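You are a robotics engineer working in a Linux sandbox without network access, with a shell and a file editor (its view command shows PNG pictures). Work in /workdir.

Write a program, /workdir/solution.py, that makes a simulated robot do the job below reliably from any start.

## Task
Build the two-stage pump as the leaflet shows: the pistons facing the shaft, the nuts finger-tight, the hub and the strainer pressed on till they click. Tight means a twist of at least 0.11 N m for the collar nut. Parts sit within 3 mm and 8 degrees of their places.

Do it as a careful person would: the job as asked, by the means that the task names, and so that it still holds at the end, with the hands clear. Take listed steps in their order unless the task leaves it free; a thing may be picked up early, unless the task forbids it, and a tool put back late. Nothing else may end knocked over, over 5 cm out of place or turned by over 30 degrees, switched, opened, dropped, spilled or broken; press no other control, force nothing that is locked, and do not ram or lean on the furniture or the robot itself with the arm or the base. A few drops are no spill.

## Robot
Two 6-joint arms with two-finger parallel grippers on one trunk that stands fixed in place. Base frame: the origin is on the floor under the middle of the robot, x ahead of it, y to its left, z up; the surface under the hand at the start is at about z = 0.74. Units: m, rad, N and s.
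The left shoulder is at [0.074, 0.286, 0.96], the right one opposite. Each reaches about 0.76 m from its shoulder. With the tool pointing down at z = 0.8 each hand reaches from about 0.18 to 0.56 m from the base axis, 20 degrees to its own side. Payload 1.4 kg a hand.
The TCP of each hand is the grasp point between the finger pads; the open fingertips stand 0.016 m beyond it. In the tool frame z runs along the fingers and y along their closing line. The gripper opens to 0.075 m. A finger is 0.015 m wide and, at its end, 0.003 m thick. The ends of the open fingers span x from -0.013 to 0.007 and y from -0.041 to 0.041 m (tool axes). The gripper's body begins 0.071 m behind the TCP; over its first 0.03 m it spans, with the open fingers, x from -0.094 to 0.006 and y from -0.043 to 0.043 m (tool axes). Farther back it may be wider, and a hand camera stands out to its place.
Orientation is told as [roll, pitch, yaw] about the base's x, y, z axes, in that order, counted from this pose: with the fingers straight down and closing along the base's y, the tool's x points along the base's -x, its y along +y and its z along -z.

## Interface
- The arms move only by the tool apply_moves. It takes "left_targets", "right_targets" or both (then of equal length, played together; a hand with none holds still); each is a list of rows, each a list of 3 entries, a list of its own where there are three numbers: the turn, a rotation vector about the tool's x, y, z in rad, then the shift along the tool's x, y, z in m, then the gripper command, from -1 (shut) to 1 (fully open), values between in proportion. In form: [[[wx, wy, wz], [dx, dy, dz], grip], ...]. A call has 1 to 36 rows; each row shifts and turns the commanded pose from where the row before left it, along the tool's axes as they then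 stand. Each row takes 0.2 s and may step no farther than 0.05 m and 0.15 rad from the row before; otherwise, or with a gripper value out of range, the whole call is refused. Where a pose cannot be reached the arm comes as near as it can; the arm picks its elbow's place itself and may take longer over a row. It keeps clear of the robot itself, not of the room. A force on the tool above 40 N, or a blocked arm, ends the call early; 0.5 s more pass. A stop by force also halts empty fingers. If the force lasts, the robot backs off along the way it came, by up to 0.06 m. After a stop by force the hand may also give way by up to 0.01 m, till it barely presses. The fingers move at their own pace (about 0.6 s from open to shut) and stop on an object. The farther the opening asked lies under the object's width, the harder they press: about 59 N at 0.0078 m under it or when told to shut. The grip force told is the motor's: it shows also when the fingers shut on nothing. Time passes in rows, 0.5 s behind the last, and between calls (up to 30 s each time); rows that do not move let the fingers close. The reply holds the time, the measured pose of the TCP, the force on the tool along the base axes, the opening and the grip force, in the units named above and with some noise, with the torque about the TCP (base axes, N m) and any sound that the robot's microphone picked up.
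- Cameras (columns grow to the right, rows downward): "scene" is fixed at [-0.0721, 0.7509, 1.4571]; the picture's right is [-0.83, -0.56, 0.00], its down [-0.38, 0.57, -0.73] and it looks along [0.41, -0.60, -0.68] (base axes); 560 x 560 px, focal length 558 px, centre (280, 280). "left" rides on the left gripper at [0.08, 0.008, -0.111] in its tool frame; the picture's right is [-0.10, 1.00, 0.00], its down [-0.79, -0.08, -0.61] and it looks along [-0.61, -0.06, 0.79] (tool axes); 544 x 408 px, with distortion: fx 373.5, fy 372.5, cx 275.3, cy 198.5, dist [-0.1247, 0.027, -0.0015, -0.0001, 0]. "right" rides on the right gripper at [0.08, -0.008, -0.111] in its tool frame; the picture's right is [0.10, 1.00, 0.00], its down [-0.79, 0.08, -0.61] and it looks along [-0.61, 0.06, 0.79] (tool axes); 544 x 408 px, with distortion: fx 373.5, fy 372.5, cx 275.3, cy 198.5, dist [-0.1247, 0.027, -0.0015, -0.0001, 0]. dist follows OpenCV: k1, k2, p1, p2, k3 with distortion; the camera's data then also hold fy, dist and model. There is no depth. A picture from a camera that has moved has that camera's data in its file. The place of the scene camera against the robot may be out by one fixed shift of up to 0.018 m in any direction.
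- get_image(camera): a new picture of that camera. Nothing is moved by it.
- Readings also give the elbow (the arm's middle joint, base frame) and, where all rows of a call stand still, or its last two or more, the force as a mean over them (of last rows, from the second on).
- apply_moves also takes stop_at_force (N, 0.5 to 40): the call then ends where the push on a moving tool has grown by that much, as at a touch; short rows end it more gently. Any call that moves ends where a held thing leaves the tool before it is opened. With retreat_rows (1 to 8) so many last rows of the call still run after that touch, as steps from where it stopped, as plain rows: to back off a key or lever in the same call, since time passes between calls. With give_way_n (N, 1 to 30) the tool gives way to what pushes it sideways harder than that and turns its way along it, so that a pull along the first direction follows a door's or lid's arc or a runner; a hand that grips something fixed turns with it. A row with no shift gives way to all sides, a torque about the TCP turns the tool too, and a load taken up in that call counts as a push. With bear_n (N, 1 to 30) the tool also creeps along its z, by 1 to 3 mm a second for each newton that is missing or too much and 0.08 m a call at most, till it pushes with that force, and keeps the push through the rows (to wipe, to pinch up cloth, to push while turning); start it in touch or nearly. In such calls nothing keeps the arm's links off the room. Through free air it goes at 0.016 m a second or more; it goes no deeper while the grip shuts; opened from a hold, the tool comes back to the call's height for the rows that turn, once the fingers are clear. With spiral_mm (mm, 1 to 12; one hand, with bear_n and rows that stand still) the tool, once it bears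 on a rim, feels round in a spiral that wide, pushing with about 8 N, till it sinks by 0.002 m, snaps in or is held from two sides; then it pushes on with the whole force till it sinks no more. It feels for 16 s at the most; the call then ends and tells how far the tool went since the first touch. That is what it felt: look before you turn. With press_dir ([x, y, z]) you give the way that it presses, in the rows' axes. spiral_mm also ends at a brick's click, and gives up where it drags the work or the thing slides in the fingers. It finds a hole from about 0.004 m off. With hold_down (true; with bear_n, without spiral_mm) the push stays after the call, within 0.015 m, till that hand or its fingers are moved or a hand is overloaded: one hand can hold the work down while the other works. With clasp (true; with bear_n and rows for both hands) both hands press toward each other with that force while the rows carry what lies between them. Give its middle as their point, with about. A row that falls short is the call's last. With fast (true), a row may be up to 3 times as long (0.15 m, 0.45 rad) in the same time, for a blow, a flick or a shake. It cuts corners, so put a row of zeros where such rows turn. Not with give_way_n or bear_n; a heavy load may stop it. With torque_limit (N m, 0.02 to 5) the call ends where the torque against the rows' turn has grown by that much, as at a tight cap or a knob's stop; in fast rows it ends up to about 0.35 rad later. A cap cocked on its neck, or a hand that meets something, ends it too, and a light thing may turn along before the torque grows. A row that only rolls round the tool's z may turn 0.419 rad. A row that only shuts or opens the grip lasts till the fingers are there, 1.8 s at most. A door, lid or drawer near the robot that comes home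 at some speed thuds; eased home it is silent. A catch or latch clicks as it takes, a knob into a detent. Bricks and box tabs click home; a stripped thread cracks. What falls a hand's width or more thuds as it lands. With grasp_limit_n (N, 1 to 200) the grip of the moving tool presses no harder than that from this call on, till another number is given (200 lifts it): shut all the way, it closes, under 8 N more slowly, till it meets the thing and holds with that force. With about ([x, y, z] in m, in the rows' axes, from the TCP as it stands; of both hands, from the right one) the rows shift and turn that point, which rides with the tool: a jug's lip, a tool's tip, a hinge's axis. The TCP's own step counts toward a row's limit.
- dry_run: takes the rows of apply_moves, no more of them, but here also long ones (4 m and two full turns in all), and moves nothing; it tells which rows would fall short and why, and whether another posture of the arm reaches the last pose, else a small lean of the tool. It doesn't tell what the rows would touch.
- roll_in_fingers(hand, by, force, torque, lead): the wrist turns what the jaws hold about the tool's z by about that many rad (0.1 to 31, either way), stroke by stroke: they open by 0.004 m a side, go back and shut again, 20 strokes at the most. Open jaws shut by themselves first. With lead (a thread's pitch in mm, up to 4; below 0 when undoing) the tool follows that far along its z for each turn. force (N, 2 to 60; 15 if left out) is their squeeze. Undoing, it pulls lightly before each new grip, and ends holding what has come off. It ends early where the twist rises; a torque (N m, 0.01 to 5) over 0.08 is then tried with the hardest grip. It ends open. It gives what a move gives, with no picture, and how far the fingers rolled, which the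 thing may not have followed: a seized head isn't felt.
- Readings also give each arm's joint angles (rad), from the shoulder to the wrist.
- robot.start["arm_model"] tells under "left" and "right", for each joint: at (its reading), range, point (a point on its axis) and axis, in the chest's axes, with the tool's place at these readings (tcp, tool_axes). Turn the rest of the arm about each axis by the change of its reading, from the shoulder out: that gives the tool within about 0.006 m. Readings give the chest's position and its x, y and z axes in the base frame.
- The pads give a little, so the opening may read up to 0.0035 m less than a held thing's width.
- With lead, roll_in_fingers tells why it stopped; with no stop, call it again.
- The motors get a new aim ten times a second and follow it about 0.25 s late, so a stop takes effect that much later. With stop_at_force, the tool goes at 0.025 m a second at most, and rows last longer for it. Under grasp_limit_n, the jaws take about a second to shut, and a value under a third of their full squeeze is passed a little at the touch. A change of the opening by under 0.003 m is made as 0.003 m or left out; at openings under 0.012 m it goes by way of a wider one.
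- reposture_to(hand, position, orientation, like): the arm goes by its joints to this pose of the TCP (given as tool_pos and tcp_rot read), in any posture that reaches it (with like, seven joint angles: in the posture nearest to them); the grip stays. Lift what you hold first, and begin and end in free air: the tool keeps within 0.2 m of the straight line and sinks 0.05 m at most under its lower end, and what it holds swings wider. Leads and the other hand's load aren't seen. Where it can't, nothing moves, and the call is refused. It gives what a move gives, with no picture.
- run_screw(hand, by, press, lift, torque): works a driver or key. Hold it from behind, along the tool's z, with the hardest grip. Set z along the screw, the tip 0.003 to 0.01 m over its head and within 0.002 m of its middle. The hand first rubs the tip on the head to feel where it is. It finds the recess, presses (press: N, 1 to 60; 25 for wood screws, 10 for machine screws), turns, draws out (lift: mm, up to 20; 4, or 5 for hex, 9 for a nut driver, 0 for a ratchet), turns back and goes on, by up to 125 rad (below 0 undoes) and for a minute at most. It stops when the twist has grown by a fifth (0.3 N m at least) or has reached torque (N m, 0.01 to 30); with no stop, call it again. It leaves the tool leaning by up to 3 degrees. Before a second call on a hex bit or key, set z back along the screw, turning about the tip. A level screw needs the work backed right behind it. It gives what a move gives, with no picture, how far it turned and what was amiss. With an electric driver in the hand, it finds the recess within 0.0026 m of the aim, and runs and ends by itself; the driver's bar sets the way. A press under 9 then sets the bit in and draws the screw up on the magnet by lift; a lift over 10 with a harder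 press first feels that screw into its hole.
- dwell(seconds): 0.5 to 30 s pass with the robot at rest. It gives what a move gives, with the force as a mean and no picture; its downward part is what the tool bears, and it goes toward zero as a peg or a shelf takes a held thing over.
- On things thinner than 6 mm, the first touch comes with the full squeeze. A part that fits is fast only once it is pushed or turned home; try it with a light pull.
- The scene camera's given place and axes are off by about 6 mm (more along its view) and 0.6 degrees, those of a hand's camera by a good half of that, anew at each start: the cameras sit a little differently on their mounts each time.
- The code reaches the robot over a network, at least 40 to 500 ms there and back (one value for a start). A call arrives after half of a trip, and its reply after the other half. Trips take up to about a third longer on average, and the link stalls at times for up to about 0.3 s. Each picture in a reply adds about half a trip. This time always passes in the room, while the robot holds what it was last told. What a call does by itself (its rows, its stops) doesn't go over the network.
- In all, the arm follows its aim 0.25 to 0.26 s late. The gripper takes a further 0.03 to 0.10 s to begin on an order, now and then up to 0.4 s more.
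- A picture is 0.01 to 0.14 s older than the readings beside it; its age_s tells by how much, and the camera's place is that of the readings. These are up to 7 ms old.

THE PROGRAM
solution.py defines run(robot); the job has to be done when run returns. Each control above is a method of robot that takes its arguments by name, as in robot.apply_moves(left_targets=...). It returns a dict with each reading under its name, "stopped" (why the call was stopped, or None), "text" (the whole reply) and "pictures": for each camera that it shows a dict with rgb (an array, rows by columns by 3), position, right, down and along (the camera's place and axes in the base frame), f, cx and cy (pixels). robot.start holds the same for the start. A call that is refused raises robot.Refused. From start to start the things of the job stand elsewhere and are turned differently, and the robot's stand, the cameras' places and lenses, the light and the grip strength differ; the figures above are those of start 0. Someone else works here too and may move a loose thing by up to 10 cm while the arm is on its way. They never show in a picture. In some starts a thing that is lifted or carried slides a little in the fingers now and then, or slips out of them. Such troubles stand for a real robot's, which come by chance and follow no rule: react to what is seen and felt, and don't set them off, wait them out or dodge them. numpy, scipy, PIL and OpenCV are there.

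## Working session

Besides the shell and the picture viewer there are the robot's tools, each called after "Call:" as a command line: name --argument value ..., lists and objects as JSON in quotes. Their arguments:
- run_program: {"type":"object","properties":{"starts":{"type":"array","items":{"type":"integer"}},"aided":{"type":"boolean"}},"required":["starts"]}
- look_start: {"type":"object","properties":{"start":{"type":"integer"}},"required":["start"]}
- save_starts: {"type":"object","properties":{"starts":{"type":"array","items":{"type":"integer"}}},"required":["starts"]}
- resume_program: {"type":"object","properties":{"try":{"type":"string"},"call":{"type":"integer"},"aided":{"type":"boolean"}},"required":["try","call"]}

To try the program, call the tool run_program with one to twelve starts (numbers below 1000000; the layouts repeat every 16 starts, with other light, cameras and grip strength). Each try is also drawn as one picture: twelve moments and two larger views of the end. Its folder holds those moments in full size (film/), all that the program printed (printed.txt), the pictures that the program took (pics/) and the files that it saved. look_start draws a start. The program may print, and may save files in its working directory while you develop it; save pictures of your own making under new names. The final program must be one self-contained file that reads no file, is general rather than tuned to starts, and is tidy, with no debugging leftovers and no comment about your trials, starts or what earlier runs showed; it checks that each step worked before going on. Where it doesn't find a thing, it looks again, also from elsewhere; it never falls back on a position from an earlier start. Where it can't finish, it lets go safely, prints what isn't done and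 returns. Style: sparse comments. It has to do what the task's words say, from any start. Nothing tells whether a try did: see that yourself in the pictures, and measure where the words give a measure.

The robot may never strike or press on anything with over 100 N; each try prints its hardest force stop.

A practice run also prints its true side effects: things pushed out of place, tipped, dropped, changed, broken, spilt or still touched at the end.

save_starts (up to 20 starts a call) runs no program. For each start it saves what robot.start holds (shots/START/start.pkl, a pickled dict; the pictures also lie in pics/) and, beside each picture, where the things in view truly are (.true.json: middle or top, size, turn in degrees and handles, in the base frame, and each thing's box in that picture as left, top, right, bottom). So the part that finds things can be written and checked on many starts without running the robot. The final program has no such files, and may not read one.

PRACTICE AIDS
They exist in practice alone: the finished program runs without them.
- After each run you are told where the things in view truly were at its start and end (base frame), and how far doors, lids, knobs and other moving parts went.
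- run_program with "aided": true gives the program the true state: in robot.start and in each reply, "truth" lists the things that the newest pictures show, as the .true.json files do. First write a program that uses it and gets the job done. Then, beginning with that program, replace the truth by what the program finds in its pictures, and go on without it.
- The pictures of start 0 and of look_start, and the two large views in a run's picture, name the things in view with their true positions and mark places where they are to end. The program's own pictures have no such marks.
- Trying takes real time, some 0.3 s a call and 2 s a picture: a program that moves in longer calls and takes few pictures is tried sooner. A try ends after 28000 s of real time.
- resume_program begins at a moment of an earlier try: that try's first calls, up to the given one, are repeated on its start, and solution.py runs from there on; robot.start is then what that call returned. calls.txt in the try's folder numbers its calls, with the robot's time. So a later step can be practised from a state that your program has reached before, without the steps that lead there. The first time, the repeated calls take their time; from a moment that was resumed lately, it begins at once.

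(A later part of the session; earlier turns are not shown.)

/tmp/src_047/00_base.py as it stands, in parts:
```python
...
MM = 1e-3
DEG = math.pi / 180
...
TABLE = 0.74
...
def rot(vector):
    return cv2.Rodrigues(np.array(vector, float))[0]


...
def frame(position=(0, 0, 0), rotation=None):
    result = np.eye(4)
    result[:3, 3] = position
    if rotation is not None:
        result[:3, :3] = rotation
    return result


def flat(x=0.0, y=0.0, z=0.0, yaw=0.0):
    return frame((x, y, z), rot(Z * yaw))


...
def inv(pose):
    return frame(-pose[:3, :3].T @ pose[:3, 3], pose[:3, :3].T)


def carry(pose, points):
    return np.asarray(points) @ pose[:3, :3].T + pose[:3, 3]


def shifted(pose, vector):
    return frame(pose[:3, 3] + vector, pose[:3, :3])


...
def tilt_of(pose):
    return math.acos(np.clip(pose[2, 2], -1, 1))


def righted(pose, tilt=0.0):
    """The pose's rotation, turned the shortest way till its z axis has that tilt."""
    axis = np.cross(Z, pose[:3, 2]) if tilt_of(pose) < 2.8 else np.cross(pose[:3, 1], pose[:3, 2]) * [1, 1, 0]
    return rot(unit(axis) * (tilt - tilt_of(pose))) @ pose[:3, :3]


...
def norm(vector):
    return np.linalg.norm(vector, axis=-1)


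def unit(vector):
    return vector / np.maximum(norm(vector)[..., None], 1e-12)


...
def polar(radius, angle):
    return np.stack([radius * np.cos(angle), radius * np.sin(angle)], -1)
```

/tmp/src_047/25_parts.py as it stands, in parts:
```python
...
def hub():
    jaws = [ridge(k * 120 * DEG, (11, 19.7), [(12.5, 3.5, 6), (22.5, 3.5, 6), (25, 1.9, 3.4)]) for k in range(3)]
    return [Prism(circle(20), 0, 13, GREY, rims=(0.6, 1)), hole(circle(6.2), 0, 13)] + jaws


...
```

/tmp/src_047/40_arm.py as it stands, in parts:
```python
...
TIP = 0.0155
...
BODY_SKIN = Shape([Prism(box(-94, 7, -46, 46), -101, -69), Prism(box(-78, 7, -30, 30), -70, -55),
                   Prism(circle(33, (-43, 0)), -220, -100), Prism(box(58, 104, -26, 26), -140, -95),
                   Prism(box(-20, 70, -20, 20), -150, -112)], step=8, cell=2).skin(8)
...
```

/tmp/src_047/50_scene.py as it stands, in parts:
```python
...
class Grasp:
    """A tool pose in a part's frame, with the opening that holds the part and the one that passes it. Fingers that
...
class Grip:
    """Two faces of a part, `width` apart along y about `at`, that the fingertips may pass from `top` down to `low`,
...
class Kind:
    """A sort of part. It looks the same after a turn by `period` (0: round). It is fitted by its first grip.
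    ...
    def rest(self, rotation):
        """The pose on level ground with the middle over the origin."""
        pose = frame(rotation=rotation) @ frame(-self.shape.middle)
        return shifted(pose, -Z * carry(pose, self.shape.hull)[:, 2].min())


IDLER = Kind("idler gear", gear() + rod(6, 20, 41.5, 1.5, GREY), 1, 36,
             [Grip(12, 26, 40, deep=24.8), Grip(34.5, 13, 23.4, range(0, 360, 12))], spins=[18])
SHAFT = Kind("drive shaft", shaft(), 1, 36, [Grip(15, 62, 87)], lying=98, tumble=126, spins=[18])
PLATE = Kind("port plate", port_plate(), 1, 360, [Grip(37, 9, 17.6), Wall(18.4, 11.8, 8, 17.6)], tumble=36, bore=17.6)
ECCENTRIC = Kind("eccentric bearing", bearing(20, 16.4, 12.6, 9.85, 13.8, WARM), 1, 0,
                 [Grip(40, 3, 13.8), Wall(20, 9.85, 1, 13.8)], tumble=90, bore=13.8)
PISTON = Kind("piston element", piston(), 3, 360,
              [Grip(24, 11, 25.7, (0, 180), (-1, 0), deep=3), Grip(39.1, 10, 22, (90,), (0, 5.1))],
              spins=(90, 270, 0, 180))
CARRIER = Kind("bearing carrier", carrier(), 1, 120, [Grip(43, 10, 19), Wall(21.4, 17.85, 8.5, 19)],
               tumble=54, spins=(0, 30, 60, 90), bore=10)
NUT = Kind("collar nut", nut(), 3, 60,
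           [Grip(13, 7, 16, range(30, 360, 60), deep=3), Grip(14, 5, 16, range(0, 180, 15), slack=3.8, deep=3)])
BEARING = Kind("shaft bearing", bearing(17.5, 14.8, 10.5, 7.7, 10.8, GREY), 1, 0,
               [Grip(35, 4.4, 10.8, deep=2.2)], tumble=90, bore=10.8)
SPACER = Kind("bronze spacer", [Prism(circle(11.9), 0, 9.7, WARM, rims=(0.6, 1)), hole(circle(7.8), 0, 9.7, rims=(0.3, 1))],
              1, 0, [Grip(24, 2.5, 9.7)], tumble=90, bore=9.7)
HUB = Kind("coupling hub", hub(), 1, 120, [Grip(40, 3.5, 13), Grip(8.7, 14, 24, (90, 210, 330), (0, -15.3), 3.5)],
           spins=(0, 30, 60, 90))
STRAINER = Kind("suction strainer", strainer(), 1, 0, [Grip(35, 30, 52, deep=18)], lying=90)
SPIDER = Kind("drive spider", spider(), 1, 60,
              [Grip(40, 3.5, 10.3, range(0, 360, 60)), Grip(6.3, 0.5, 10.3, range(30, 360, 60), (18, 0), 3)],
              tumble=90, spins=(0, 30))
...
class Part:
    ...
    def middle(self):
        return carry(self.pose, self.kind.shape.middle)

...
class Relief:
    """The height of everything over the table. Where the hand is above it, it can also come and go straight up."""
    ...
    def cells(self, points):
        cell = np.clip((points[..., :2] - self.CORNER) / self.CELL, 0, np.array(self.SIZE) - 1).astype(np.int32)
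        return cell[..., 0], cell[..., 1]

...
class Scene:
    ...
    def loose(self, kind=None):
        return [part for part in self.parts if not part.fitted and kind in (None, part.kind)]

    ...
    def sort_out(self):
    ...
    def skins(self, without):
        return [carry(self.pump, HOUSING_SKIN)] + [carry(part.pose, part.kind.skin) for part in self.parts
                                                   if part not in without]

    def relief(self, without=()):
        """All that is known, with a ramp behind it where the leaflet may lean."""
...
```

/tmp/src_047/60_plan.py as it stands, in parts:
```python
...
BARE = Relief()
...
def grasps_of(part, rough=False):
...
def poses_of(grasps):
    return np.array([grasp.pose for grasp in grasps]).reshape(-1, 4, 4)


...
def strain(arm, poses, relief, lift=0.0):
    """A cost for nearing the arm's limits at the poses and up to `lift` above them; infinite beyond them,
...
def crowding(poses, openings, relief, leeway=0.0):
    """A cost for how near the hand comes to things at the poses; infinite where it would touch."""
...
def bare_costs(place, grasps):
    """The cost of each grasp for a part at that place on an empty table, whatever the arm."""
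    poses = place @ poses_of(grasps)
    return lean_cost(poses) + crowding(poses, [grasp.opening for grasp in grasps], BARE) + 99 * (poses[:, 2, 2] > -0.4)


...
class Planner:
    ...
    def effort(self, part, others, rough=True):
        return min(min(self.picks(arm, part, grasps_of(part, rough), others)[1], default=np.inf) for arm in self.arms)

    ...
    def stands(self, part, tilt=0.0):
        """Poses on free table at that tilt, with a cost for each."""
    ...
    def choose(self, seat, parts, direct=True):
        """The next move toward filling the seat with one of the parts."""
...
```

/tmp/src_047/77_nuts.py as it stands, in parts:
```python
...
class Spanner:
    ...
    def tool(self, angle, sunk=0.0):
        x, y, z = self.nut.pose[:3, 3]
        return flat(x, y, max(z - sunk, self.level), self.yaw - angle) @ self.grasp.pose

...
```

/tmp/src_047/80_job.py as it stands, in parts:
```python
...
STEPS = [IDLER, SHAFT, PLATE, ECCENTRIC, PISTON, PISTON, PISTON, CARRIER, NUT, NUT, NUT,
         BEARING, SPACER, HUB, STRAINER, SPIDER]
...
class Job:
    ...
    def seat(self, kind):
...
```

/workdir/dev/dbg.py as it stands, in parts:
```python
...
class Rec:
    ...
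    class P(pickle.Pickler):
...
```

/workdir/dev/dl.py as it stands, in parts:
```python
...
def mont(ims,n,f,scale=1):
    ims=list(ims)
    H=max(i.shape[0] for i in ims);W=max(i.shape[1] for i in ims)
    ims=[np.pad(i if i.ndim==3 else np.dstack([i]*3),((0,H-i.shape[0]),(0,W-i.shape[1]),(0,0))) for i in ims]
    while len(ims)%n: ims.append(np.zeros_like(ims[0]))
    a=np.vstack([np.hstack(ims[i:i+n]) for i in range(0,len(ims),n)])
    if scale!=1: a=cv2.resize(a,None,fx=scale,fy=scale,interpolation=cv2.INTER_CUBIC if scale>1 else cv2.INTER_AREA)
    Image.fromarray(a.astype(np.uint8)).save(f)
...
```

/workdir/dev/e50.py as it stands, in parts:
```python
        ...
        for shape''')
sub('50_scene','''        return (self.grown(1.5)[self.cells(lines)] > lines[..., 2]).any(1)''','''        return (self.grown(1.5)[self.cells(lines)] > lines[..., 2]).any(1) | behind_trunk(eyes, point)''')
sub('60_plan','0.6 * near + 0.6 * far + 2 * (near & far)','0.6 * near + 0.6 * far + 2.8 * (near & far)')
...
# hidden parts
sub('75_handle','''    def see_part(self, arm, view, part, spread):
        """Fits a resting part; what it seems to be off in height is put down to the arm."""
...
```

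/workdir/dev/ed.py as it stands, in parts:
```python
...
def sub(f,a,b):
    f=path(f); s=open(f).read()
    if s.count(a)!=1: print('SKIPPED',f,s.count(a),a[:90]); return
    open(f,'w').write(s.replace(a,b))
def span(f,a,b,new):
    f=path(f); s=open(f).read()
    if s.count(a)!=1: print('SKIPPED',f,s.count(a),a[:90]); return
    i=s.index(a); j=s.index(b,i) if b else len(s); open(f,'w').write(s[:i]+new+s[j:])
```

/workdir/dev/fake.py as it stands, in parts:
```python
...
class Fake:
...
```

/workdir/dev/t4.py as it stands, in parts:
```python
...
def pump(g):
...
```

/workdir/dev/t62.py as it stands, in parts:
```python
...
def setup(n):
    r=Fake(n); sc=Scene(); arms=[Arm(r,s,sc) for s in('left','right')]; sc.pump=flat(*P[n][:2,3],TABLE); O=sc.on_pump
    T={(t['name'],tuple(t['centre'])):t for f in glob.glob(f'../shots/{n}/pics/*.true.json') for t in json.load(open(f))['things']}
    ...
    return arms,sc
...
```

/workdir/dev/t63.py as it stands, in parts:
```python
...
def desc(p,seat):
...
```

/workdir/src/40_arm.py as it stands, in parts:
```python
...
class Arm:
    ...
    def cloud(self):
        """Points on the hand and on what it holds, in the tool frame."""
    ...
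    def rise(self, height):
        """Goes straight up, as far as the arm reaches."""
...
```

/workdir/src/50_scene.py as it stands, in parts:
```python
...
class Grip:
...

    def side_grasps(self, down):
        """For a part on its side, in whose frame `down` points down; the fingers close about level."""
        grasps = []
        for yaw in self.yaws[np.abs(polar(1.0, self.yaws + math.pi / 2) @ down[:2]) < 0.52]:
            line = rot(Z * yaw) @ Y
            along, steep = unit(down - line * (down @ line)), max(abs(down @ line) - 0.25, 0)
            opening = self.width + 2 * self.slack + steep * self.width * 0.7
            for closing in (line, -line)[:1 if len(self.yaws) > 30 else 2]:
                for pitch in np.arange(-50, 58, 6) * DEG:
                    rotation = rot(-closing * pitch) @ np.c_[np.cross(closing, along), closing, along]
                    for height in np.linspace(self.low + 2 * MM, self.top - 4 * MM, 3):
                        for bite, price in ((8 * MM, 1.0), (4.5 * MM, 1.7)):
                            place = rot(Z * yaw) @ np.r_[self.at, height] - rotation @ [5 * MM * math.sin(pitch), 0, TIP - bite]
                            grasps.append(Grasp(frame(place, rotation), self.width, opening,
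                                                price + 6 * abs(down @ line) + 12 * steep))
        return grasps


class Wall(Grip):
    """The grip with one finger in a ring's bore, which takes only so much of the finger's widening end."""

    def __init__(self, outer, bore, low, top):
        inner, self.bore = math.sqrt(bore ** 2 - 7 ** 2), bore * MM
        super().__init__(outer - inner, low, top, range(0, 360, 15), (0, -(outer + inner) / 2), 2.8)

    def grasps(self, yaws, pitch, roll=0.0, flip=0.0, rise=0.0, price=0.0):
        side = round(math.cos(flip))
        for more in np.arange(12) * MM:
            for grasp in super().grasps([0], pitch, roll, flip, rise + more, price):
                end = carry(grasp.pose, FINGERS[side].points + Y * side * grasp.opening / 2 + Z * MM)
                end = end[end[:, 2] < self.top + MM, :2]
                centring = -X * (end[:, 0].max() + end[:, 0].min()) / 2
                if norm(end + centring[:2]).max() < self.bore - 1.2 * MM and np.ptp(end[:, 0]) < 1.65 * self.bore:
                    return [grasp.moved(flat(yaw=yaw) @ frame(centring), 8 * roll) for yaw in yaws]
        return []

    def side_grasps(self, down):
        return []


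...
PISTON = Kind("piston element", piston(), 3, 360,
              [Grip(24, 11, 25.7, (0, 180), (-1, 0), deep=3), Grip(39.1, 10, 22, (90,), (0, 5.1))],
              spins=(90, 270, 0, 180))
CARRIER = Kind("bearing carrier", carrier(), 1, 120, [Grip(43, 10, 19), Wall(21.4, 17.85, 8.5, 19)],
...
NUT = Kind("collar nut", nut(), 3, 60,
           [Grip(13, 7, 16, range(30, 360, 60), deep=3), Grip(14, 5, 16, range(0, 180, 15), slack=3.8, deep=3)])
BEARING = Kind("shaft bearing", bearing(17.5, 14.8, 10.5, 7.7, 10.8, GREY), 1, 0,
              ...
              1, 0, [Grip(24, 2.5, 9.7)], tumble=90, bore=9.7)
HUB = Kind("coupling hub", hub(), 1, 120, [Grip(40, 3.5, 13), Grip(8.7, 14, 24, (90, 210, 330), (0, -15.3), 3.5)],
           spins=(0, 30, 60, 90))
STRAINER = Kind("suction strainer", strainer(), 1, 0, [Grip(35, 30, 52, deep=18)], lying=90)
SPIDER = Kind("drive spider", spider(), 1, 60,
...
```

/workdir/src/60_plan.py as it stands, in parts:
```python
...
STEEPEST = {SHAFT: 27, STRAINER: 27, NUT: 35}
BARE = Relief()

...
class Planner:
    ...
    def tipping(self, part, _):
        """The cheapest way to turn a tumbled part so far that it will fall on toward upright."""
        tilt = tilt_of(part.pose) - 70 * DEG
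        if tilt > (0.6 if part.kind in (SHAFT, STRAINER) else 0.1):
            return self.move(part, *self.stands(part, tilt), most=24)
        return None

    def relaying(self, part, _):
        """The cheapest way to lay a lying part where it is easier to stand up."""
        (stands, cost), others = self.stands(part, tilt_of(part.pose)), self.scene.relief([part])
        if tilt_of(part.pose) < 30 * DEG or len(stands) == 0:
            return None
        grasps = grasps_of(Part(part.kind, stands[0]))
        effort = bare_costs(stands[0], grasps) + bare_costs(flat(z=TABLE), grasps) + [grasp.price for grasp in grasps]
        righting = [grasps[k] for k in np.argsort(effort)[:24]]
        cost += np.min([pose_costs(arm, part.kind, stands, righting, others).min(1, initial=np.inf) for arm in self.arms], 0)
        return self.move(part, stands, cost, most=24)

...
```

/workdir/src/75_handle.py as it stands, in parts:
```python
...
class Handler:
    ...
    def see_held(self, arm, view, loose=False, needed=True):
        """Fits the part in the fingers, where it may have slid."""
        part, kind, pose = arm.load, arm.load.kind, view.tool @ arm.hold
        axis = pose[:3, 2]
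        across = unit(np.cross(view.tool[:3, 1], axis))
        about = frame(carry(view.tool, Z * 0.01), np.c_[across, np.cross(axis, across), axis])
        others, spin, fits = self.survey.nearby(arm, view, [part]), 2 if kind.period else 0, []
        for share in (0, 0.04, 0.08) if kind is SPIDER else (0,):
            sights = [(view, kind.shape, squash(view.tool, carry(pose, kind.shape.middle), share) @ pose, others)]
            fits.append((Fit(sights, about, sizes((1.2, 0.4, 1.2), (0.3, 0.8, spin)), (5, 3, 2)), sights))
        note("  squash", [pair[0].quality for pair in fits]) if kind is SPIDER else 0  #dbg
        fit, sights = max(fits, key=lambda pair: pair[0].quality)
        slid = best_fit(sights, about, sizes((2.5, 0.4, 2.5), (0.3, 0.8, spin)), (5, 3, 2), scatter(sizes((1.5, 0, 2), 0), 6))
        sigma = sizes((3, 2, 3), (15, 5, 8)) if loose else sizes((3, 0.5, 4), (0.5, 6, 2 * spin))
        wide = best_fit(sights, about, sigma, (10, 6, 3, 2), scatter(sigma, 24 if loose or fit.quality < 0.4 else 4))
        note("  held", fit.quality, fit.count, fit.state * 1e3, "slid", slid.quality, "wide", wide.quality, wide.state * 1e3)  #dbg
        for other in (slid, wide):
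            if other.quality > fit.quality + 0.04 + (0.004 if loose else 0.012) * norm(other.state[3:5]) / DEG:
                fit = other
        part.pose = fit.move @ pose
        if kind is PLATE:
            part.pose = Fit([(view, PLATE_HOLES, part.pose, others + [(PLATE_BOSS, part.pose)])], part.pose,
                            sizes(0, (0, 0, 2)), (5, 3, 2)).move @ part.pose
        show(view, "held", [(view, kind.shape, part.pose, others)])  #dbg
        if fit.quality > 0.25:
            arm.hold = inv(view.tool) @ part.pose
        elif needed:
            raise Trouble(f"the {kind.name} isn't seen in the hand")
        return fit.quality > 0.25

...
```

View /workdir/tmp/v.png

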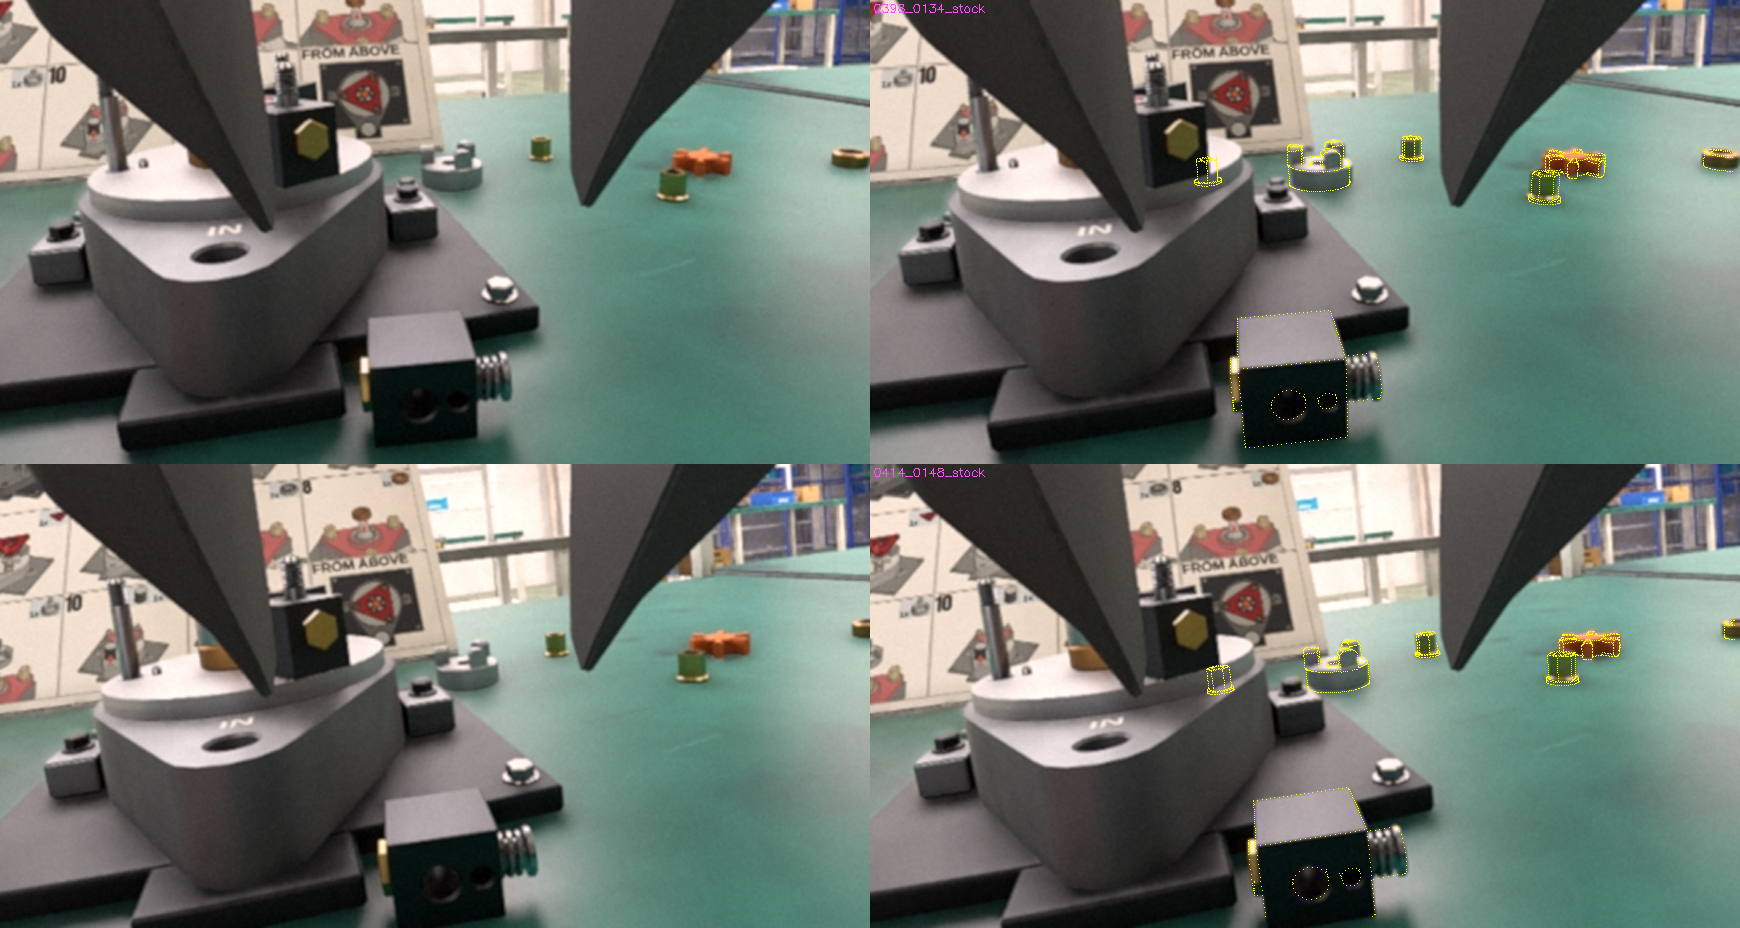

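```bash
cd /workdir/dev; grep -n "^def righted" -A8 ../src/00_base.py; grep -n "^LEVEL\|^TABLE" ../src/*; cat > t80.py <<'E'
from t63 import *
import collections
def rests(kind):
    h=ConvexHull(kind.shape.hull); c=kind.shape.middle.copy()
    if kind is SHAFT: c=Z*.038
    if kind is PISTON: c=np.array([-.002,0,.013])
    if kind is IDLER: c=Z*.018
    if kind is HUB: c=Z*.009
    if kind is STRAINER: c=Z*.031
    return h,c
def tumble(kind,R):
    h,c=rests(kind); P=kind.shape.hull-c; d=unit(R.normal(size=3))
    for k in range(400):   # roll downhill
        s=P@d; w=np.exp((s-s.max())/.0002); g=(w@P)/w.sum(); d=unit(d-(g-d*(g@d))*(6 if k<200 else 1.5))
    ax=np.cross(d,-Z); Rm=rot(unit(ax)*math.atan2(norm(ax),d@-Z)) if norm(ax)>1e-6 else np.eye(3) if d[2]<0 else rot(X*math.pi)
    if kind in(ECCENTRIC,BEARING,SPACER,SPIDER,PLATE,CARRIER): return None if abs(Rm[2,2])<.9 else np.eye(3)
    return np.eye(3) if Rm[2,2]>.99 else Rm
def case(seed,kinds=(IDLER,SHAFT,ECCENTRIC,PISTON,PISTON,PISTON,NUT,NUT,BEARING,SPACER,HUB,STRAINER,SPIDER)):
    R=np.random.RandomState(seed); n=R.randint(16); j=Job(Fake(n)); arms,sc=setup(n); j.scene.__dict__.update(sc.__dict__); sc=j.scene
    kind=kinds[R.randint(len(kinds))]; idx=[k for k,s in enumerate(STEPS) if s is kind]; step=idx[R.randint(len(idx))]
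    for k in STEPS[:step]:
        if not sc.loose(k): sc.guesses.append(Part(k,flat(.7,.5,TABLE))); sc.sort_out()
        g=j.seat(k).goals[0]; q=sc.loose(k)[0]; q.pose=g; q.fitted=True; sc.sort_out()
    if not sc.loose(kind): sc.guesses.append(Part(kind,flat(.7,.5,TABLE))); sc.sort_out()
    q=sc.loose(kind)[0]; fl=Relief(sc.skins([q]),sc.ground)
    while True:
        Rm=tumble(kind,R)
        if Rm is None: continue
        for t in range(200):
            xy=sc.pump[:2,3]+polar(R.uniform(.03,.16),R.uniform(0,6.28))
            pose=flat(*xy,TABLE,R.uniform(0,6.28))@kind.rest(Rm); cloud=carry(pose,kind.cloud); h=fl.heights[fl.cells(cloud)]
            lift=(h-cloud[:,2]).max(); low=cloud[:,2]<TABLE+.0015
            if low.sum() and (np.abs(h[low]-TABLE-lift)<.002).mean()>.9 and lift<.09 and xy[0]<sc.pump[0,3]+.13:
                q.pose=shifted(pose,Z*max(lift,0)); sc.sort_out()
                if q in sc.parts: return j,q
def solve(j,q):
    sc,pl=j.scene,j.planner; seat=j.seat(q.kind); s=''
    for _ in range(7):
        p=pl.choose(seat,[q])
        if not p: return s+'NONE'
        s+=desc(p,seat); p.part.pose=p.goal
        if p.final: return s
        if not p.part.upright and tilt_of(p.goal)<tilt_of(q0)-.3 if (q0:=getattr(q,'q0',q.pose)) is None else False: pass
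        sc.sort_out()
    return s+'LOOP'
if __name__=='__main__':
  for n in range(int(sys.argv[1]),int(sys.argv[2])) if sys.argv[1]!='-l' else map(int,sys.argv[2:]):
    j,q=case(n); t=time.time(); rel=(carry(inv(j.scene.pump),q.middle)*1e3).round(); head='%d %s rel%s t%d d%s'%(n,q.kind.name.split()[-1],rel,tilt_of(q.pose)/DEG,(-q.pose[2,:3]).round(1))
    print(head,solve(j,q),'%.0fs'%(time.time()-t),flush=True)
E
sed -i '/q0:=/d' t80.py
(OMP_NUM_THREADS=1 python t80.py 0 70 > /tmp/drop_a.txt 2>&1 &) ; OMP_NUM_THREADS=1 timeout 560 python t80.py 70 140 > /tmp/drop_b.txt 2>&1; cat /tmp/drop_a.txt /tmp/drop_b.txt | wc -l; cat /tmp/drop_a.txt /tmp/drop_b.txt | grep "NONE\|LOOP\|Error"
```

```text
88:def righted(pose, tilt=0.0):
89-    """The pose's rotation, turned the shortest way till its z axis has that tilt."""
90-    axis = np.cross(Z, pose[:3, 2]) if tilt_of(pose) < 2.8 else np.cross(pose[:3, 1], pose[:3, 2]) * [1, 1, 0]
91-    return rot(unit(axis) * (tilt - tilt_of(pose))) @ pose[:3, :3]
92-
93-
94-def wrap(angle, period=2 * math.pi):
95-    return (angle + period / 2) % period - period / 2
96-
../src/00_base.py:17:TABLE = 0.74
../src/00_base.py:18:LEVEL = 6 * DEG
140
0 element rel[ 67. -55.  22.] t90 d[-0.  1.  0.] NONE 2s
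4 nut rel[ 42. 124.   8.] t100 d[-0.5  0.9  0.2] 18.2l4w14~100>17.8l4w14~100>17.8l4w14~100>17.8l4w14~100>17.8l4w14~100>17.8l4w14~100>17.8l4w14~100>LOOP 24s
5 nut rel[-28.  93.  19.] t180 d[-0. -0.  1.] 18.4r10w14~180>17.3r4w14~180>12.8r-38w14~110>17.0r4~110>17.0r4~110>17.0r4~110>17.0r4~110>LOOP 25s
26 nut rel[100.  -3.   8.] t100 d[0.5 0.9 0.2] NONE 3s
31 nut rel[106.  90.   8.] t100 d[ 0.5 -0.9  0.2] NONE 3s
46 element rel[77. 25. 29.] t89 d[ 1. -0. -0.] NONE 2s
47 nut rel[-98.  58.   8.] t100 d[-0.5  0.9  0.2] NONE 3s
56 element rel[-37.  72.  22.] t179 d[-0.  0.  1.] NONE 3s
69 strainer rel[117.  61.  18.] t88 d[-0.4  0.9 -0. ] NONE 4s
70 nut rel[56. 58. 17.] t100 d[ 0.5 -0.9  0.2] 18.6l-2w14~100>17.7l4w14~100>17.7l4w14~100>17.7l4w14~100>17.7l4w14~100>17.7l4w14~100>17.7l4w14~100>LOOP 23s
76 nut rel[ 72. 122.   8.] t100 d[-1.  -0.   0.2] 18.5l4w14~100>17.8l4w14~100>17.8l4w14~100>17.8l4w14~100>17.8l4w14~100>17.8l4w14~100>17.8l4w14~100>LOOP 23s
77 element rel[40. 79. 22.] t179 d[-0. -0.  1.] NONE 3s
78 nut rel[  3. 138.   8.] t100 d[0.5 0.9 0.2] NONE 4s
91 hub rel[72. 53. 29.] t90 d[ 0.8 -0.6  0. ] NONE 5s
97 element rel[-45.  -5.  66.] t0 d[-0. -0. -1.] NONE 1s
98 hub rel[117. -30.  20.] t90 d[-0.9  0.3  0. ] NONE 4s
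105 element rel[126.  78.  12.] t90 d[-0.  1.  0.] NONE 2s
108 nut rel[114.  -1.   8.] t100 d[1.  0.  0.2] NONE 4s
110 element rel[102.  44.  20.] t89 d[ 1. -0. -0.] NONE 2s
112 strainer rel[124.   2.  18.] t89 d[ 1.   0.3 -0. ] NONE 4s
128 element rel[24. 42. 66.] t0 d[-0. -0. -1.] NONE 1s
137 nut rel[30. 85. 17.] t100 d[-0.5 -0.9  0.2] 17.9l4w14~100>17.8l4w14~100>17.8l4w14~100>17.8l4w14~100>17.8l4w14~100>17.8l4w14~100>17.8l4w14~100>LOOP 23s
```

```bash
cat /tmp/drop_a.txt /tmp/drop_b.txt | grep -v "NONE\|LOOP" | grep -v " t0 " | sort -k2,2 -s | cut -c1-140
```

```text
8 element rel[-152.  -13.   12.] t90 d[-0. -1.  0.] 20.6l4w39~90>12.2l28w39~20>2.4l0/20>0.4l0 4s
10 element rel[-12. 122.  20.] t89 d[ 1. -0. -0.] 9.5l46>0.6l14 1s
22 element rel[ 29. -86.  22.] t90 d[-0.  1.  0.] 18.6r4w39~90>8.9r-44w39>0.4r7 3s
24 element rel[-131.   22.   12.] t90 d[-0. -1.  0.] 9.9l46w39>0.9l20 1s
30 element rel[117.  -5.  12.] t90 d[-0. -1.  0.] 12.3l28w39~20>2.4l0/20>0.3l0 2s
41 element rel[  44. -131.   13.] t179 d[-0. -0.  1.] 13.1l28w39~109>12.5l28w39~39>3.0l0/40>0.4l14 4s
48 element rel[ -15. -143.   12.] t90 d[-0. -1.  0.] 18.2r4w39~90>13.1l28w39~20>2.6l13/-20>0.2l7 4s
53 element rel[-12. 137.  12.] t90 d[-0. -1.  0.] 12.6l28w39~20>2.5l0/20>0.2l0 2s
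54 element rel[ -67. -144.   12.] t90 d[-0. -1.  0.] 12.8r-26w39~20>3.1r0/20>0.7r14 2s
63 element rel[ 61. 134.  13.] t179 d[-0.  0.  1.] 21.9l28~179>12.1l-44w39~109>18.3l4w39~109>13.2r28w39~39>3.5l0/-40>1.0l14 8s
67 element rel[-137.  -13.   12.] t90 d[-0.  1.  0.] 19.8r10w39~90>12.0r-38w39~20>2.9r0/-20>0.5r14 3s
72 element rel[ -50. -123.   13.] t179 d[-0.  0.  1.] 16.1l28w39~109>12.3l28w39~39>3.4l11/-40>0.4l7 4s
109 element rel[ -13. -137.   20.] t89 d[ 1. -0. -0.] 18.9r4~89>9.3l46>0.8l14 3s
114 element rel[-54. 124.  13.] t179 d[-0.  0.  1.] 19.0l10~179>17.4r4~179>12.0r-38w39~109>12.4l28w39~39>3.0l0/-40>0.8l14 9s
121 element rel[  33. -132.   12.] t90 d[-0. -1.  0.] 19.3r4w39~90>9.7l46w39>0.9l20 3s
130 element rel[-153.  -19.   20.] t89 d[ 1. -0. -0.] 8.6r46>0.1l0 1s
11 gear rel[  8. -50.  62.] t90 d[-1.   0.3  0. ] 20.4l10~90>10.7r46/-6w34>0.9r20 12s
13 gear rel[ -83. -101.   29.] t122 d[ 0.5 -0.7  0.5] 12.7r34/-5w34~52>6.0r-11/-31>0.4l14 8s
43 gear rel[ -72. -122.   20.] t41 d[-0.6  0.2 -0.7] 3.8r3/34>0.4r14 4s
50 gear rel[-134.   87.   20.] t41 d[-0.4 -0.5 -0.7] 3.4l6/-37>0.1l7 3s
58 gear rel[-32.  -3.  62.] t90 d[-0. -1.  0.] 18.5l-14/-10~20>2.4r0/20>0.0r0 10s
75 gear rel[ 13. 116.  20.] t41 d[ 0.4  0.5 -0.7] 2.5l3/-42>0.1l7 3s
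85 gear rel[-68.  70.  29.] t41 d[-0.6  0.2 -0.7] 4.8r13/-18>0.9l20 3s
86 gear rel[-99. -62.  20.] t41 d[-0.4 -0.5 -0.7] 4.6l16/-11>0.1l7 4s
88 gear rel[ -25. -120.   17.] t90 d[1.  0.3 0. ] 19.9l4/6w34~90>9.0r-44/6w34>0.1l7 10s
107 gear rel[-28.  41.  62.] t90 d[0. 1. 0.] 10.1l52>0.0l0 5s
115 gear rel[100. 124.  17.] t122 d[-0.5  0.7  0.5] 13.4l28/5w34~52>4.3l-24/33>0.4l14 9s
117 gear rel[26. 32. 62.] t90 d[-0.6 -0.8  0. ] 10.1l46/6w34>0.0l0 5s
120 gear rel[38. 30. 65.] t41 d[ 0.6  0.2 -0.7] 3.2r18/-36>0.2r7 4s
139 gear rel[40. 21. 65.] t41 d[-0.4 -0.5 -0.7] 4.8l3/-22>0.1l7 3s
20 hub rel[-142.  -58.   13.] t180 d[-0. -0.  1.] 11.7r-38~110>13.9r-26~40>3.5r-14/-6>0.2r7 15s
25 hub rel[-154.  -10.   20.] t90 d[-1.  -0.2  0. ] 12.9l28~20>2.7l10/-18>0.4l14 7s
55 hub rel[109. -81.  20.] t90 d[0.2 1.  0. ] 20.2r28~90>18.1r4~90>17.2r-25/-18~20>2.9r0/-15>0.4l14 17s
79 hub rel[-140.  -65.   20.] t89 d[ 1. -0. -0.] 12.2l28~19>2.8l0/20>0.4r14 6s
92 hub rel[-131.   45.   20.] t89 d[-0.5  0.9 -0. ] 12.2r28~19>3.0r0/-20>0.9l20 7s
96 hub rel[ -97. -122.   13.] t180 d[-0. -0.  1.] 11.7l-38~110>12.6r-32~40>3.9l1/-29>0.4l14 16s
106 hub rel[124. -21.  13.] t180 d[-0. -0.  1.] 12.2l28~110>12.1l-38~40>3.4l-14/6>0.1l7 14s
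132 hub rel[113. -77.  20.] t90 d[ 0.8 -0.6  0. ] 18.6r4/10~90>13.4r-26~20>2.7r-1/-19>0.4r14 13s
33 nut rel[-151.   36.    8.] t100 d[1.  0.  0.2] 13.1l-32w14~30>3.5r0/30>1.1l14 4s
57 nut rel[-151.   13.    8.] t180 d[-0. -0.  1.] 13.2l34~110>12.2l28~39>3.1r19/-34>0.4r7 8s
64 nut rel[52. 92. 17.] t100 d[-0.5  0.9  0.2] 13.4l40w14~30>2.5l0/30>0.4l7 4s
134 nut rel[ -55. -127.    8.] t100 d[1.  0.  0.2] 13.8r-26w14~30>3.4r-6/-15>0.6r7 4s
17 shaft rel[ 19. -79.  60.] t95 d[-0.9  0.3  0.1] 14.0r-36/18>0.4r14 3s
60 shaft rel[-47.  -0.  59.] t97 d[-0.6 -0.8  0.1] 21.6l4/-4~97>9.6r40/4>0.2l7 7s
81 shaft rel[-40.  42.  59.] t96 d[ 0.9 -0.3  0.1] 9.7l40>0.1l7 2s
84 shaft rel[-68.   2.  59.] t96 d[-0.9 -0.3  0.1] 9.9l34>0.9l14 2s
104 shaft rel[-15.  58.  59.] t98 d[ 0.6 -0.8  0.2] 9.5r34/-4>0.1r7 3s
1 strainer rel[113. -89.  18.] t88 d[-0.9 -0.5 -0. ] 8.5r46>0.0r0 4s
12 strainer rel[121. -88.  18.] t88 d[-0.7  0.7 -0. ] 19.3r4/5~88>8.1r34/-5>0.0r0 9s
32 strainer rel[-31. 127.  18.] t89 d[ 0.4 -0.9 -0. ] 30.6r44/17~89>8.6l40/3>0.1r0 9s
37 strainer rel[  12. -147.   26.] t180 d[-0. -0.  1.] 11.7r-26~109>14.2r-20~39>3.5r-9/13>0.1r0 14s
38 strainer rel[-140.  -26.   18.] t89 d[ 0.6  0.8 -0. ] 8.9r40/-3>0.0r0 4s
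40 strainer rel[-127.  -93.   18.] t89 d[-0.2 -1.  -0. ] 8.4r34/-3>0.1l7 5s
71 strainer rel[116.  64.  18.] t88 d[ 0.5 -0.9 -0. ] 9.0l34/8>0.1l7 4s
74 strainer rel[ -31. -132.   18.] t88 d[ 0.8  0.6 -0. ] 8.2r34>0.1r7 4s
87 strainer rel[58. 77. 29.] t88 d[ 0.4 -0.9 -0. ] 19.4l16~88>8.1r40>0.1l7 9s
93 strainer rel[116.  -1.  18.] t89 d[-0.8  0.6 -0. ] 11.0l33/11>0.1l7 4s
101 strainer rel[ 46. 115.  19.] t89 d[-1.   0.1 -0. ] 19.7l16~89>8.2r34>0.1r0 9s
116 strainer rel[   5. -159.   18.] t89 d[ 0.9 -0.3 -0. ] 8.2r34>0.0r0 4s
118 strainer rel[-111. -104.   18.] t89 d[-0.5 -0.8 -0. ] 10.1r-38>0.1l7 4s
135 strainer rel[121.  32.  18.] t88 d[-0.9 -0.5 -0. ] 7.9l34>0.1l7 3s
```

```bash
cd /workdir/dev; cat > t81.py <<'E'
from t80 import *
# why do the grasps fail?
ims=[]
for n in map(int,sys.argv[1:]):
    j,q=case(n); sc=j.scene; others=sc.relief([q]); G=grasps_of(q,True); poses=q.pose@poses_of(G)
    cr=crowding(poses,[g.opening for g in G],others); body=others.rise(poses,BODY_SKIN,6)<-4*MM
    bare=crowding(poses,[g.opening for g in G],BARE)
    st=[np.isfinite(strain(a,poses,others,.03))&(poses[:,2,2]<-.4) for a in j.arms]; r=st[0]|st[1]
    print(n,q.kind.name,'pump x %.2f'%sc.pump[0,3],'grasps',len(G),'bare',np.isfinite(bare).sum(),'body',body.sum(),'crowd',np.isfinite(cr).sum(),'reach',r.sum(),'reach&body',(r&body).sum(),'all',(r&np.isfinite(cr)).sum(),'effort %.1f'%j.planner.effort(q,others))
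    H=np.clip((sc.relief().heights-TABLE)*2500,0,255).astype(np.uint8); im=cv2.applyColorMap(H,cv2.COLORMAP_BONE)[...,::-1].copy()
    c=others.cells(carry(q.pose,q.kind.skin)); im[c]=(255,120,0); cx,cy=others.cells(q.middle)
    im=cv2.resize(im[cx-50:cx+50,cy-50:cy+50][::-1,::-1],None,fx=3,fy=3,interpolation=cv2.INTER_NEAREST); cv2.putText(im,str(n),(5,20),0,.6,(255,255,0)); ims.append(im)
mont(ims,6,'/workdir/tmp/v.png')
E
python t81.py 0 26 31 46 47 56 69 77 78 91 97 98 105 108 110 112 128
```

```text
0 piston element pump x 0.49 grasps 210 bare 210 body 75 crowd 0 reach 34 reach&body 26 all 0 effort inf
26 collar nut pump x 0.40 grasps 24 bare 24 body 14 crowd 0 reach 18 reach&body 14 all 0 effort inf
31 collar nut pump x 0.47 grasps 26 bare 26 body 8 crowd 5 reach 1 reach&body 0 all 0 effort inf
46 piston element pump x 0.45 grasps 426 bare 426 body 219 crowd 0 reach 263 reach&body 182 all 0 effort inf
47 collar nut pump x 0.50 grasps 23 bare 23 body 16 crowd 0 reach 21 reach&body 16 all 0 effort inf
56 piston element pump x 0.40 grasps 602 bare 602 body 229 crowd 0 reach 507 reach&body 206 all 0 effort inf
69 suction strainer pump x 0.51 grasps 758 bare 758 body 46 crowd 32 reach 104 reach&body 0 all 0 effort inf
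77 piston element pump x 0.50 grasps 602 bare 602 body 255 crowd 30 reach 94 reach&body 20 all 0 effort inf
78 collar nut pump x 0.40 grasps 30 bare 30 body 8 crowd 0 reach 30 reach&body 8 all 0 effort inf
91 coupling hub pump x 0.47 grasps 883 bare 883 body 380 crowd 15 reach 407 reach&body 170 all 0 effort inf
97 piston element pump x 0.51 grasps 490 bare 490 body 415 crowd 0 reach 185 reach&body 185 all 0 effort inf
98 coupling hub pump x 0.51 grasps 739 bare 739 body 24 crowd 24 reach 60 reach&body 0 all 0 effort inf
105 piston element pump x 0.47 grasps 192 bare 192 body 29 crowd 29 reach 32 reach&body 0 all 0 effort inf
108 collar nut pump x 0.39 grasps 33 bare 33 body 1 crowd 1 reach 8 reach&body 0 all 0 effort inf
110 piston element pump x 0.47 grasps 384 bare 384 body 80 crowd 63 reach 72 reach&body 0 all 0 effort inf
112 suction strainer pump x 0.45 grasps 769 bare 769 body 0 crowd 0 reach 105 reach&body 0 all 0 effort inf
128 piston element pump x 0.47 grasps 490 bare 490 body 397 crowd 0 reach 292 reach&body 221 all 0 effort inf
```

View /workdir/tmp/v.png

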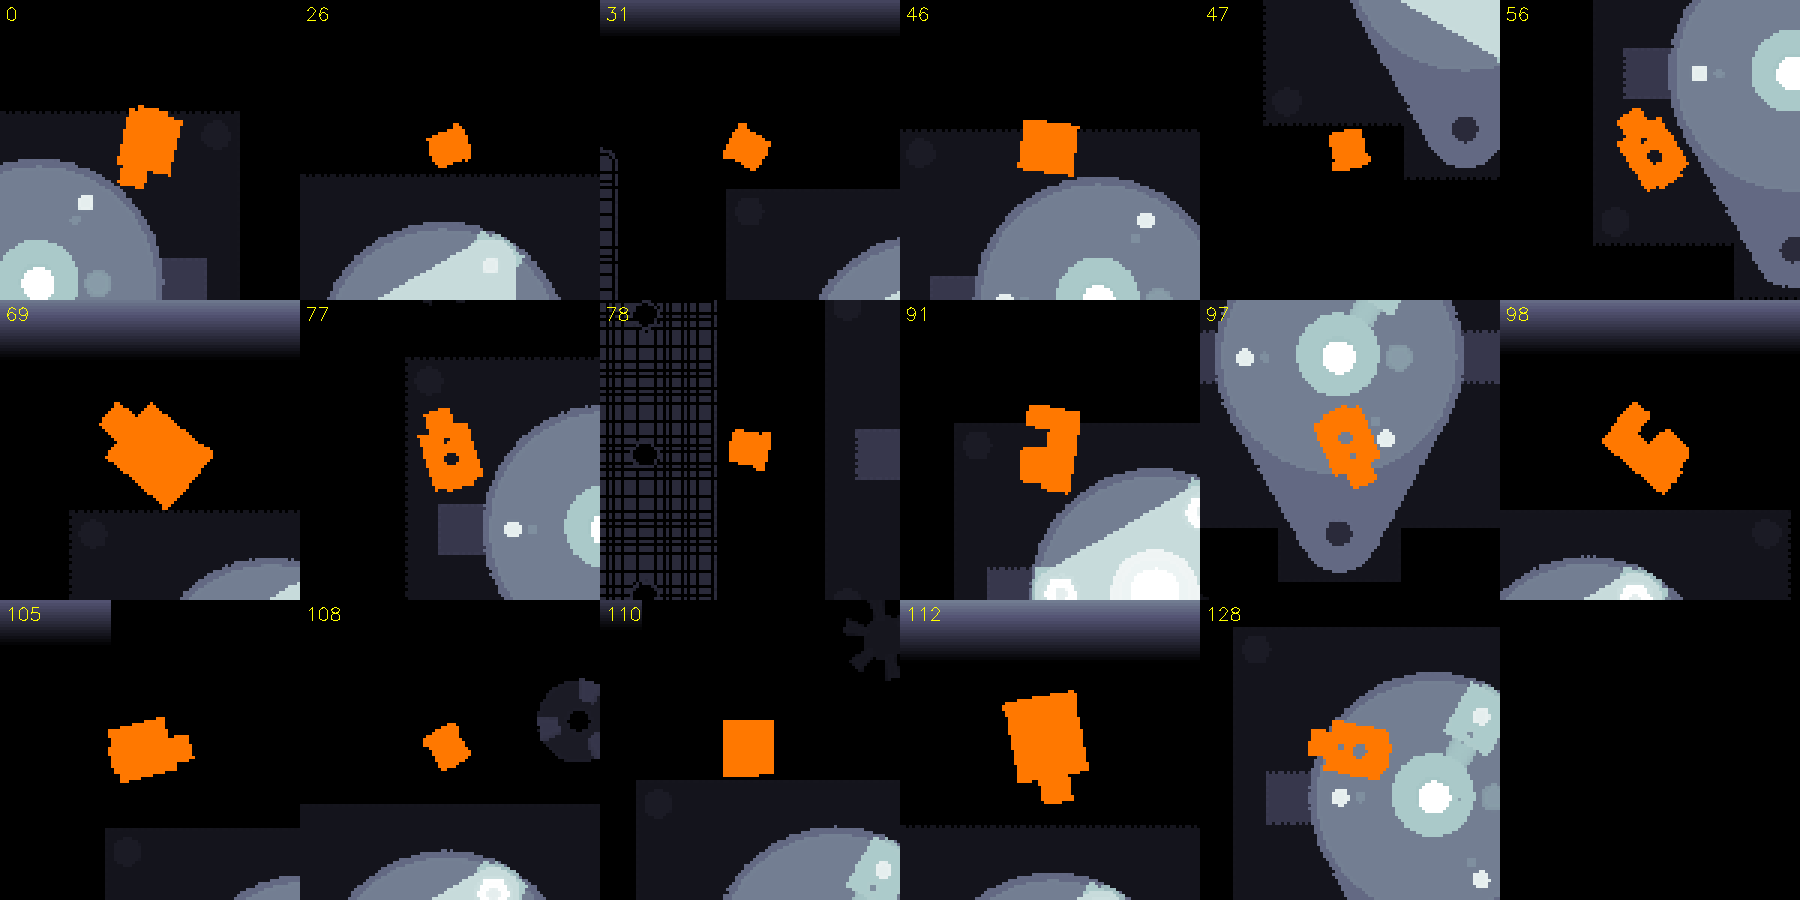

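```bash
cd /workdir/dev; cat > /tmp/e.py <<'E'
from ed import *
span('50_scene','''    def side_grasps(self, down):
        """For a part''','class Wall','''    def side_grasps(self, down):
        """For a part on its side, in whose frame `down` points down."""
        heights = np.linspace(self.low + 2 * MM, self.top - 4 * MM, 3)
        return [grasp for yaw in self.yaws for grasp in
                self.pinches(rot(Z * yaw) @ Y, [rot(Z * yaw) @ np.r_[self.at, height] for height in heights], down)]

    def pinches(self, line, places, down):
        """Grasps that close along the line, if that is about level, and reach just past one of the places."""
        slope, grasps = abs(down @ line), []
        along, steep = unit(down - line * (down @ line)), max(slope - 0.25, 0)
        opening = self.width + 2 * self.slack + steep * self.width * 0.7
        bites = ((8 * MM, 1.0), (4.5 * MM, 1.7), (2.5 * MM, 3.0))[:2 + (self.width < 0.017)]
        for closing in (line, -line)[:0 if slope > 0.52 else 1 if len(self.yaws) > 30 else 2]:
            for pitch, place, (bite, price) in itertools.product(np.arange(-50, 58, 6) * DEG, places, bites):
                rotation = rot(-closing * pitch) @ np.c_[np.cross(closing, along), closing, along]
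                pose = frame(place - rotation @ [5 * MM * math.sin(pitch), 0, TIP - bite], rotation)
                grasps.append(Grasp(pose, self.width, opening, price + 6 * slope + 12 * steep))
        return grasps


class Ends(Grip):
    """The grip on both ends of a part on its side, `off` mm above its axis. It can only lay the part elsewhere."""

    def __init__(self, height, off):
        super().__init__(height, 0, height, ())
        self.off = off * MM

    def side_grasps(self, down):
        return self.pinches(Z, [Z * self.top / 2 - unit(down * [1, 1, 0]) * self.off], down)


''')
sub('50_scene','''(0, 5.1))],
''','''(0, 5.1)), Ends(25.7, 4)],
''')
sub('50_scene','''slack=3.8, deep=3)])''','''slack=3.8, deep=3),
            Ends(16, 1)])''')
sub('50_scene','''HUB = Kind("coupling hub", hub(), 1, 120, [Grip(40, 3.5, 13), Grip(8.7, 14, 24, (90, 210, 330), (0, -15.3), 3.5)],
           spins=(0, 30, 60, 90))''','''HUB = Kind("coupling hub", hub(), 1, 120,
           [Grip(40, 3.5, 13), Grip(8.7, 14, 24, (90, 210, 330), (0, -15.3), 3.5), Ends(13, 16), Ends(25, 15)],
           spins=(0, 30, 60, 90))''')
sub('50_scene','[Grip(35, 30, 52, deep=18)]','[Grip(35, 30, 52, deep=18), Ends(52.4, 1)]')
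sub('60_plan','''        effort = bare_costs(stands[0], grasps) + bare_costs(flat(z=TABLE), grasps) + [grasp.price for grasp in grasps]
''','''        tipped = flat(z=TABLE) @ part.kind.rest(righted(stands[0], max(tilt_of(part.pose) - TIPPING, 0)))
        effort = np.minimum(bare_costs(flat(z=TABLE), grasps), 6 + bare_costs(tipped, grasps))
        effort += bare_costs(stands[0], grasps) + [grasp.price for grasp in grasps]
''')
sub('60_plan','tilt = tilt_of(part.pose) - 70 * DEG','tilt = tilt_of(part.pose) - TIPPING')
sub('60_plan','BARE = Relief()','TIPPING = 70 * DEG\nBARE = Relief()')
sub('75_handle','''        axis = pose[:3, 2]
''','''        axis = pose[:3, 2] if abs(arm.hold[1, 2]) < 0.8 else -view.tool[:3, 2]
''')
E
PYTHONPATH=. python /tmp/e.py; sed -n 1,16p ../src/00_base.py; grep -n "^def unit" -A3 ../src/00_base.py
```

```text
"""Assembles the two-stage pump of the leaflet with two arms and their hand cameras."""
import contextlib
import copy
import functools
import math
import re

import cv2
import numpy as np
from scipy.ndimage import binary_erosion, maximum_filter1d
from scipy.spatial import ConvexHull
from scipy.spatial.transform import Rotation

MM = 1e-3
DEG = math.pi / 180
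X, Y, Z = np.eye(3)
102:def unit(vector):
103-    return vector / np.maximum(norm(vector)[..., None], 1e-12)
104-
105-
```

```bash
cd /workdir/dev; sed -i 's/^import functools$/import functools\nimport itertools/' ../src/00_base.py; export OMP_NUM_THREADS=1; (python t80.py -l 0 4 5 26 31 46 47 56 69 70 76 > /tmp/a.txt 2>&1 &); python t80.py -l 77 78 91 97 98 105 108 110 112 128 137 > /tmp/b.txt 2>&1; sleep 25; cat /tmp/a.txt /tmp/b.txt | cut -c1-170
```

```text
0 element rel[ 67. -55.  22.] t90 d[-0.  1.  0.] NONE 2s
4 nut rel[ 42. 124.   8.] t100 d[-0.5  0.9  0.2] 15.2l28w14~30>2.9l0/30>0.7l14 5s
5 nut rel[-28.  93.  19.] t180 d[-0. -0.  1.] 18.3r10w14~180>18.5r-8~180>17.4r4w14~180>12.8r34~110>13.1r34~40>3.1l19/-34>0.4l0 29s
26 nut rel[100.  -3.   8.] t100 d[0.5 0.9 0.2] NONE 5s
31 nut rel[106.  90.   8.] t100 d[ 0.5 -0.9  0.2] 19.7l16/10w16~100>12.8r28w14~30>3.6r0/-30>1.2l20 10s
46 element rel[77. 25. 29.] t89 d[ 1. -0. -0.] 21.1l16w25~89>8.7l-44>0.6l14 3s
47 nut rel[-98.  58.   8.] t100 d[-0.5  0.9  0.2] 29.0r44/15w14~100>14.3l-32w14~30>4.3l-6/15>1.2r20 10s
56 element rel[-37.  72.  22.] t179 d[-0.  0.  1.] NONE 3s
69 strainer rel[117.  61.  18.] t88 d[-0.4  0.9 -0. ] 21.5l28w52~88>8.2r34/-4>0.1l7 8s
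70 nut rel[56. 58. 17.] t100 d[ 0.5 -0.9  0.2] 18.9l-2w14~100>13.8r46w14~30>2.6r0/-30>0.4l7 10s
77 element rel[40. 79. 22.] t179 d[-0. -0.  1.] NONE 3s
78 nut rel[  3. 138.   8.] t100 d[0.5 0.9 0.2] NONE 5s
91 hub rel[72. 53. 29.] t90 d[ 0.8 -0.6  0. ] 19.1l16w25~90>12.1l28~20>2.5l0/21>0.4l14 11s
97 element rel[-45.  -5.  66.] t0 d[-0. -0. -1.] NONE 1s
98 hub rel[117. -30.  20.] t90 d[-0.9  0.3  0. ] 25.1r46w25~90>12.3r-44~20>3.1l0/-20>0.9l20 11s
105 element rel[126.  78.  12.] t90 d[-0.  1.  0.] 20.6l-8w25~90>12.1r-38w39~20>2.7r0/20>0.3l7 4s
108 nut rel[114.  -1.   8.] t100 d[1.  0.  0.2] 20.8r-2/10w16~100>13.0r-32w14~30>3.2r-6/-15>0.3r0 11s
110 element rel[102.  44.  20.] t89 d[ 1. -0. -0.] 20.7l-8w25~89>8.5r-44>0.3l7 3s
112 strainer rel[124.   2.  18.] t89 d[ 1.   0.3 -0. ] 22.8l34w52~89>8.2l34>0.1l7 8s
128 element rel[24. 42. 66.] t0 d[-0. -0. -1.] NONE 1s
137 nut rel[30. 85. 17.] t100 d[-0.5 -0.9  0.2] 16.2l-26w14~30>3.1l-6/15>0.3l0 5s
```

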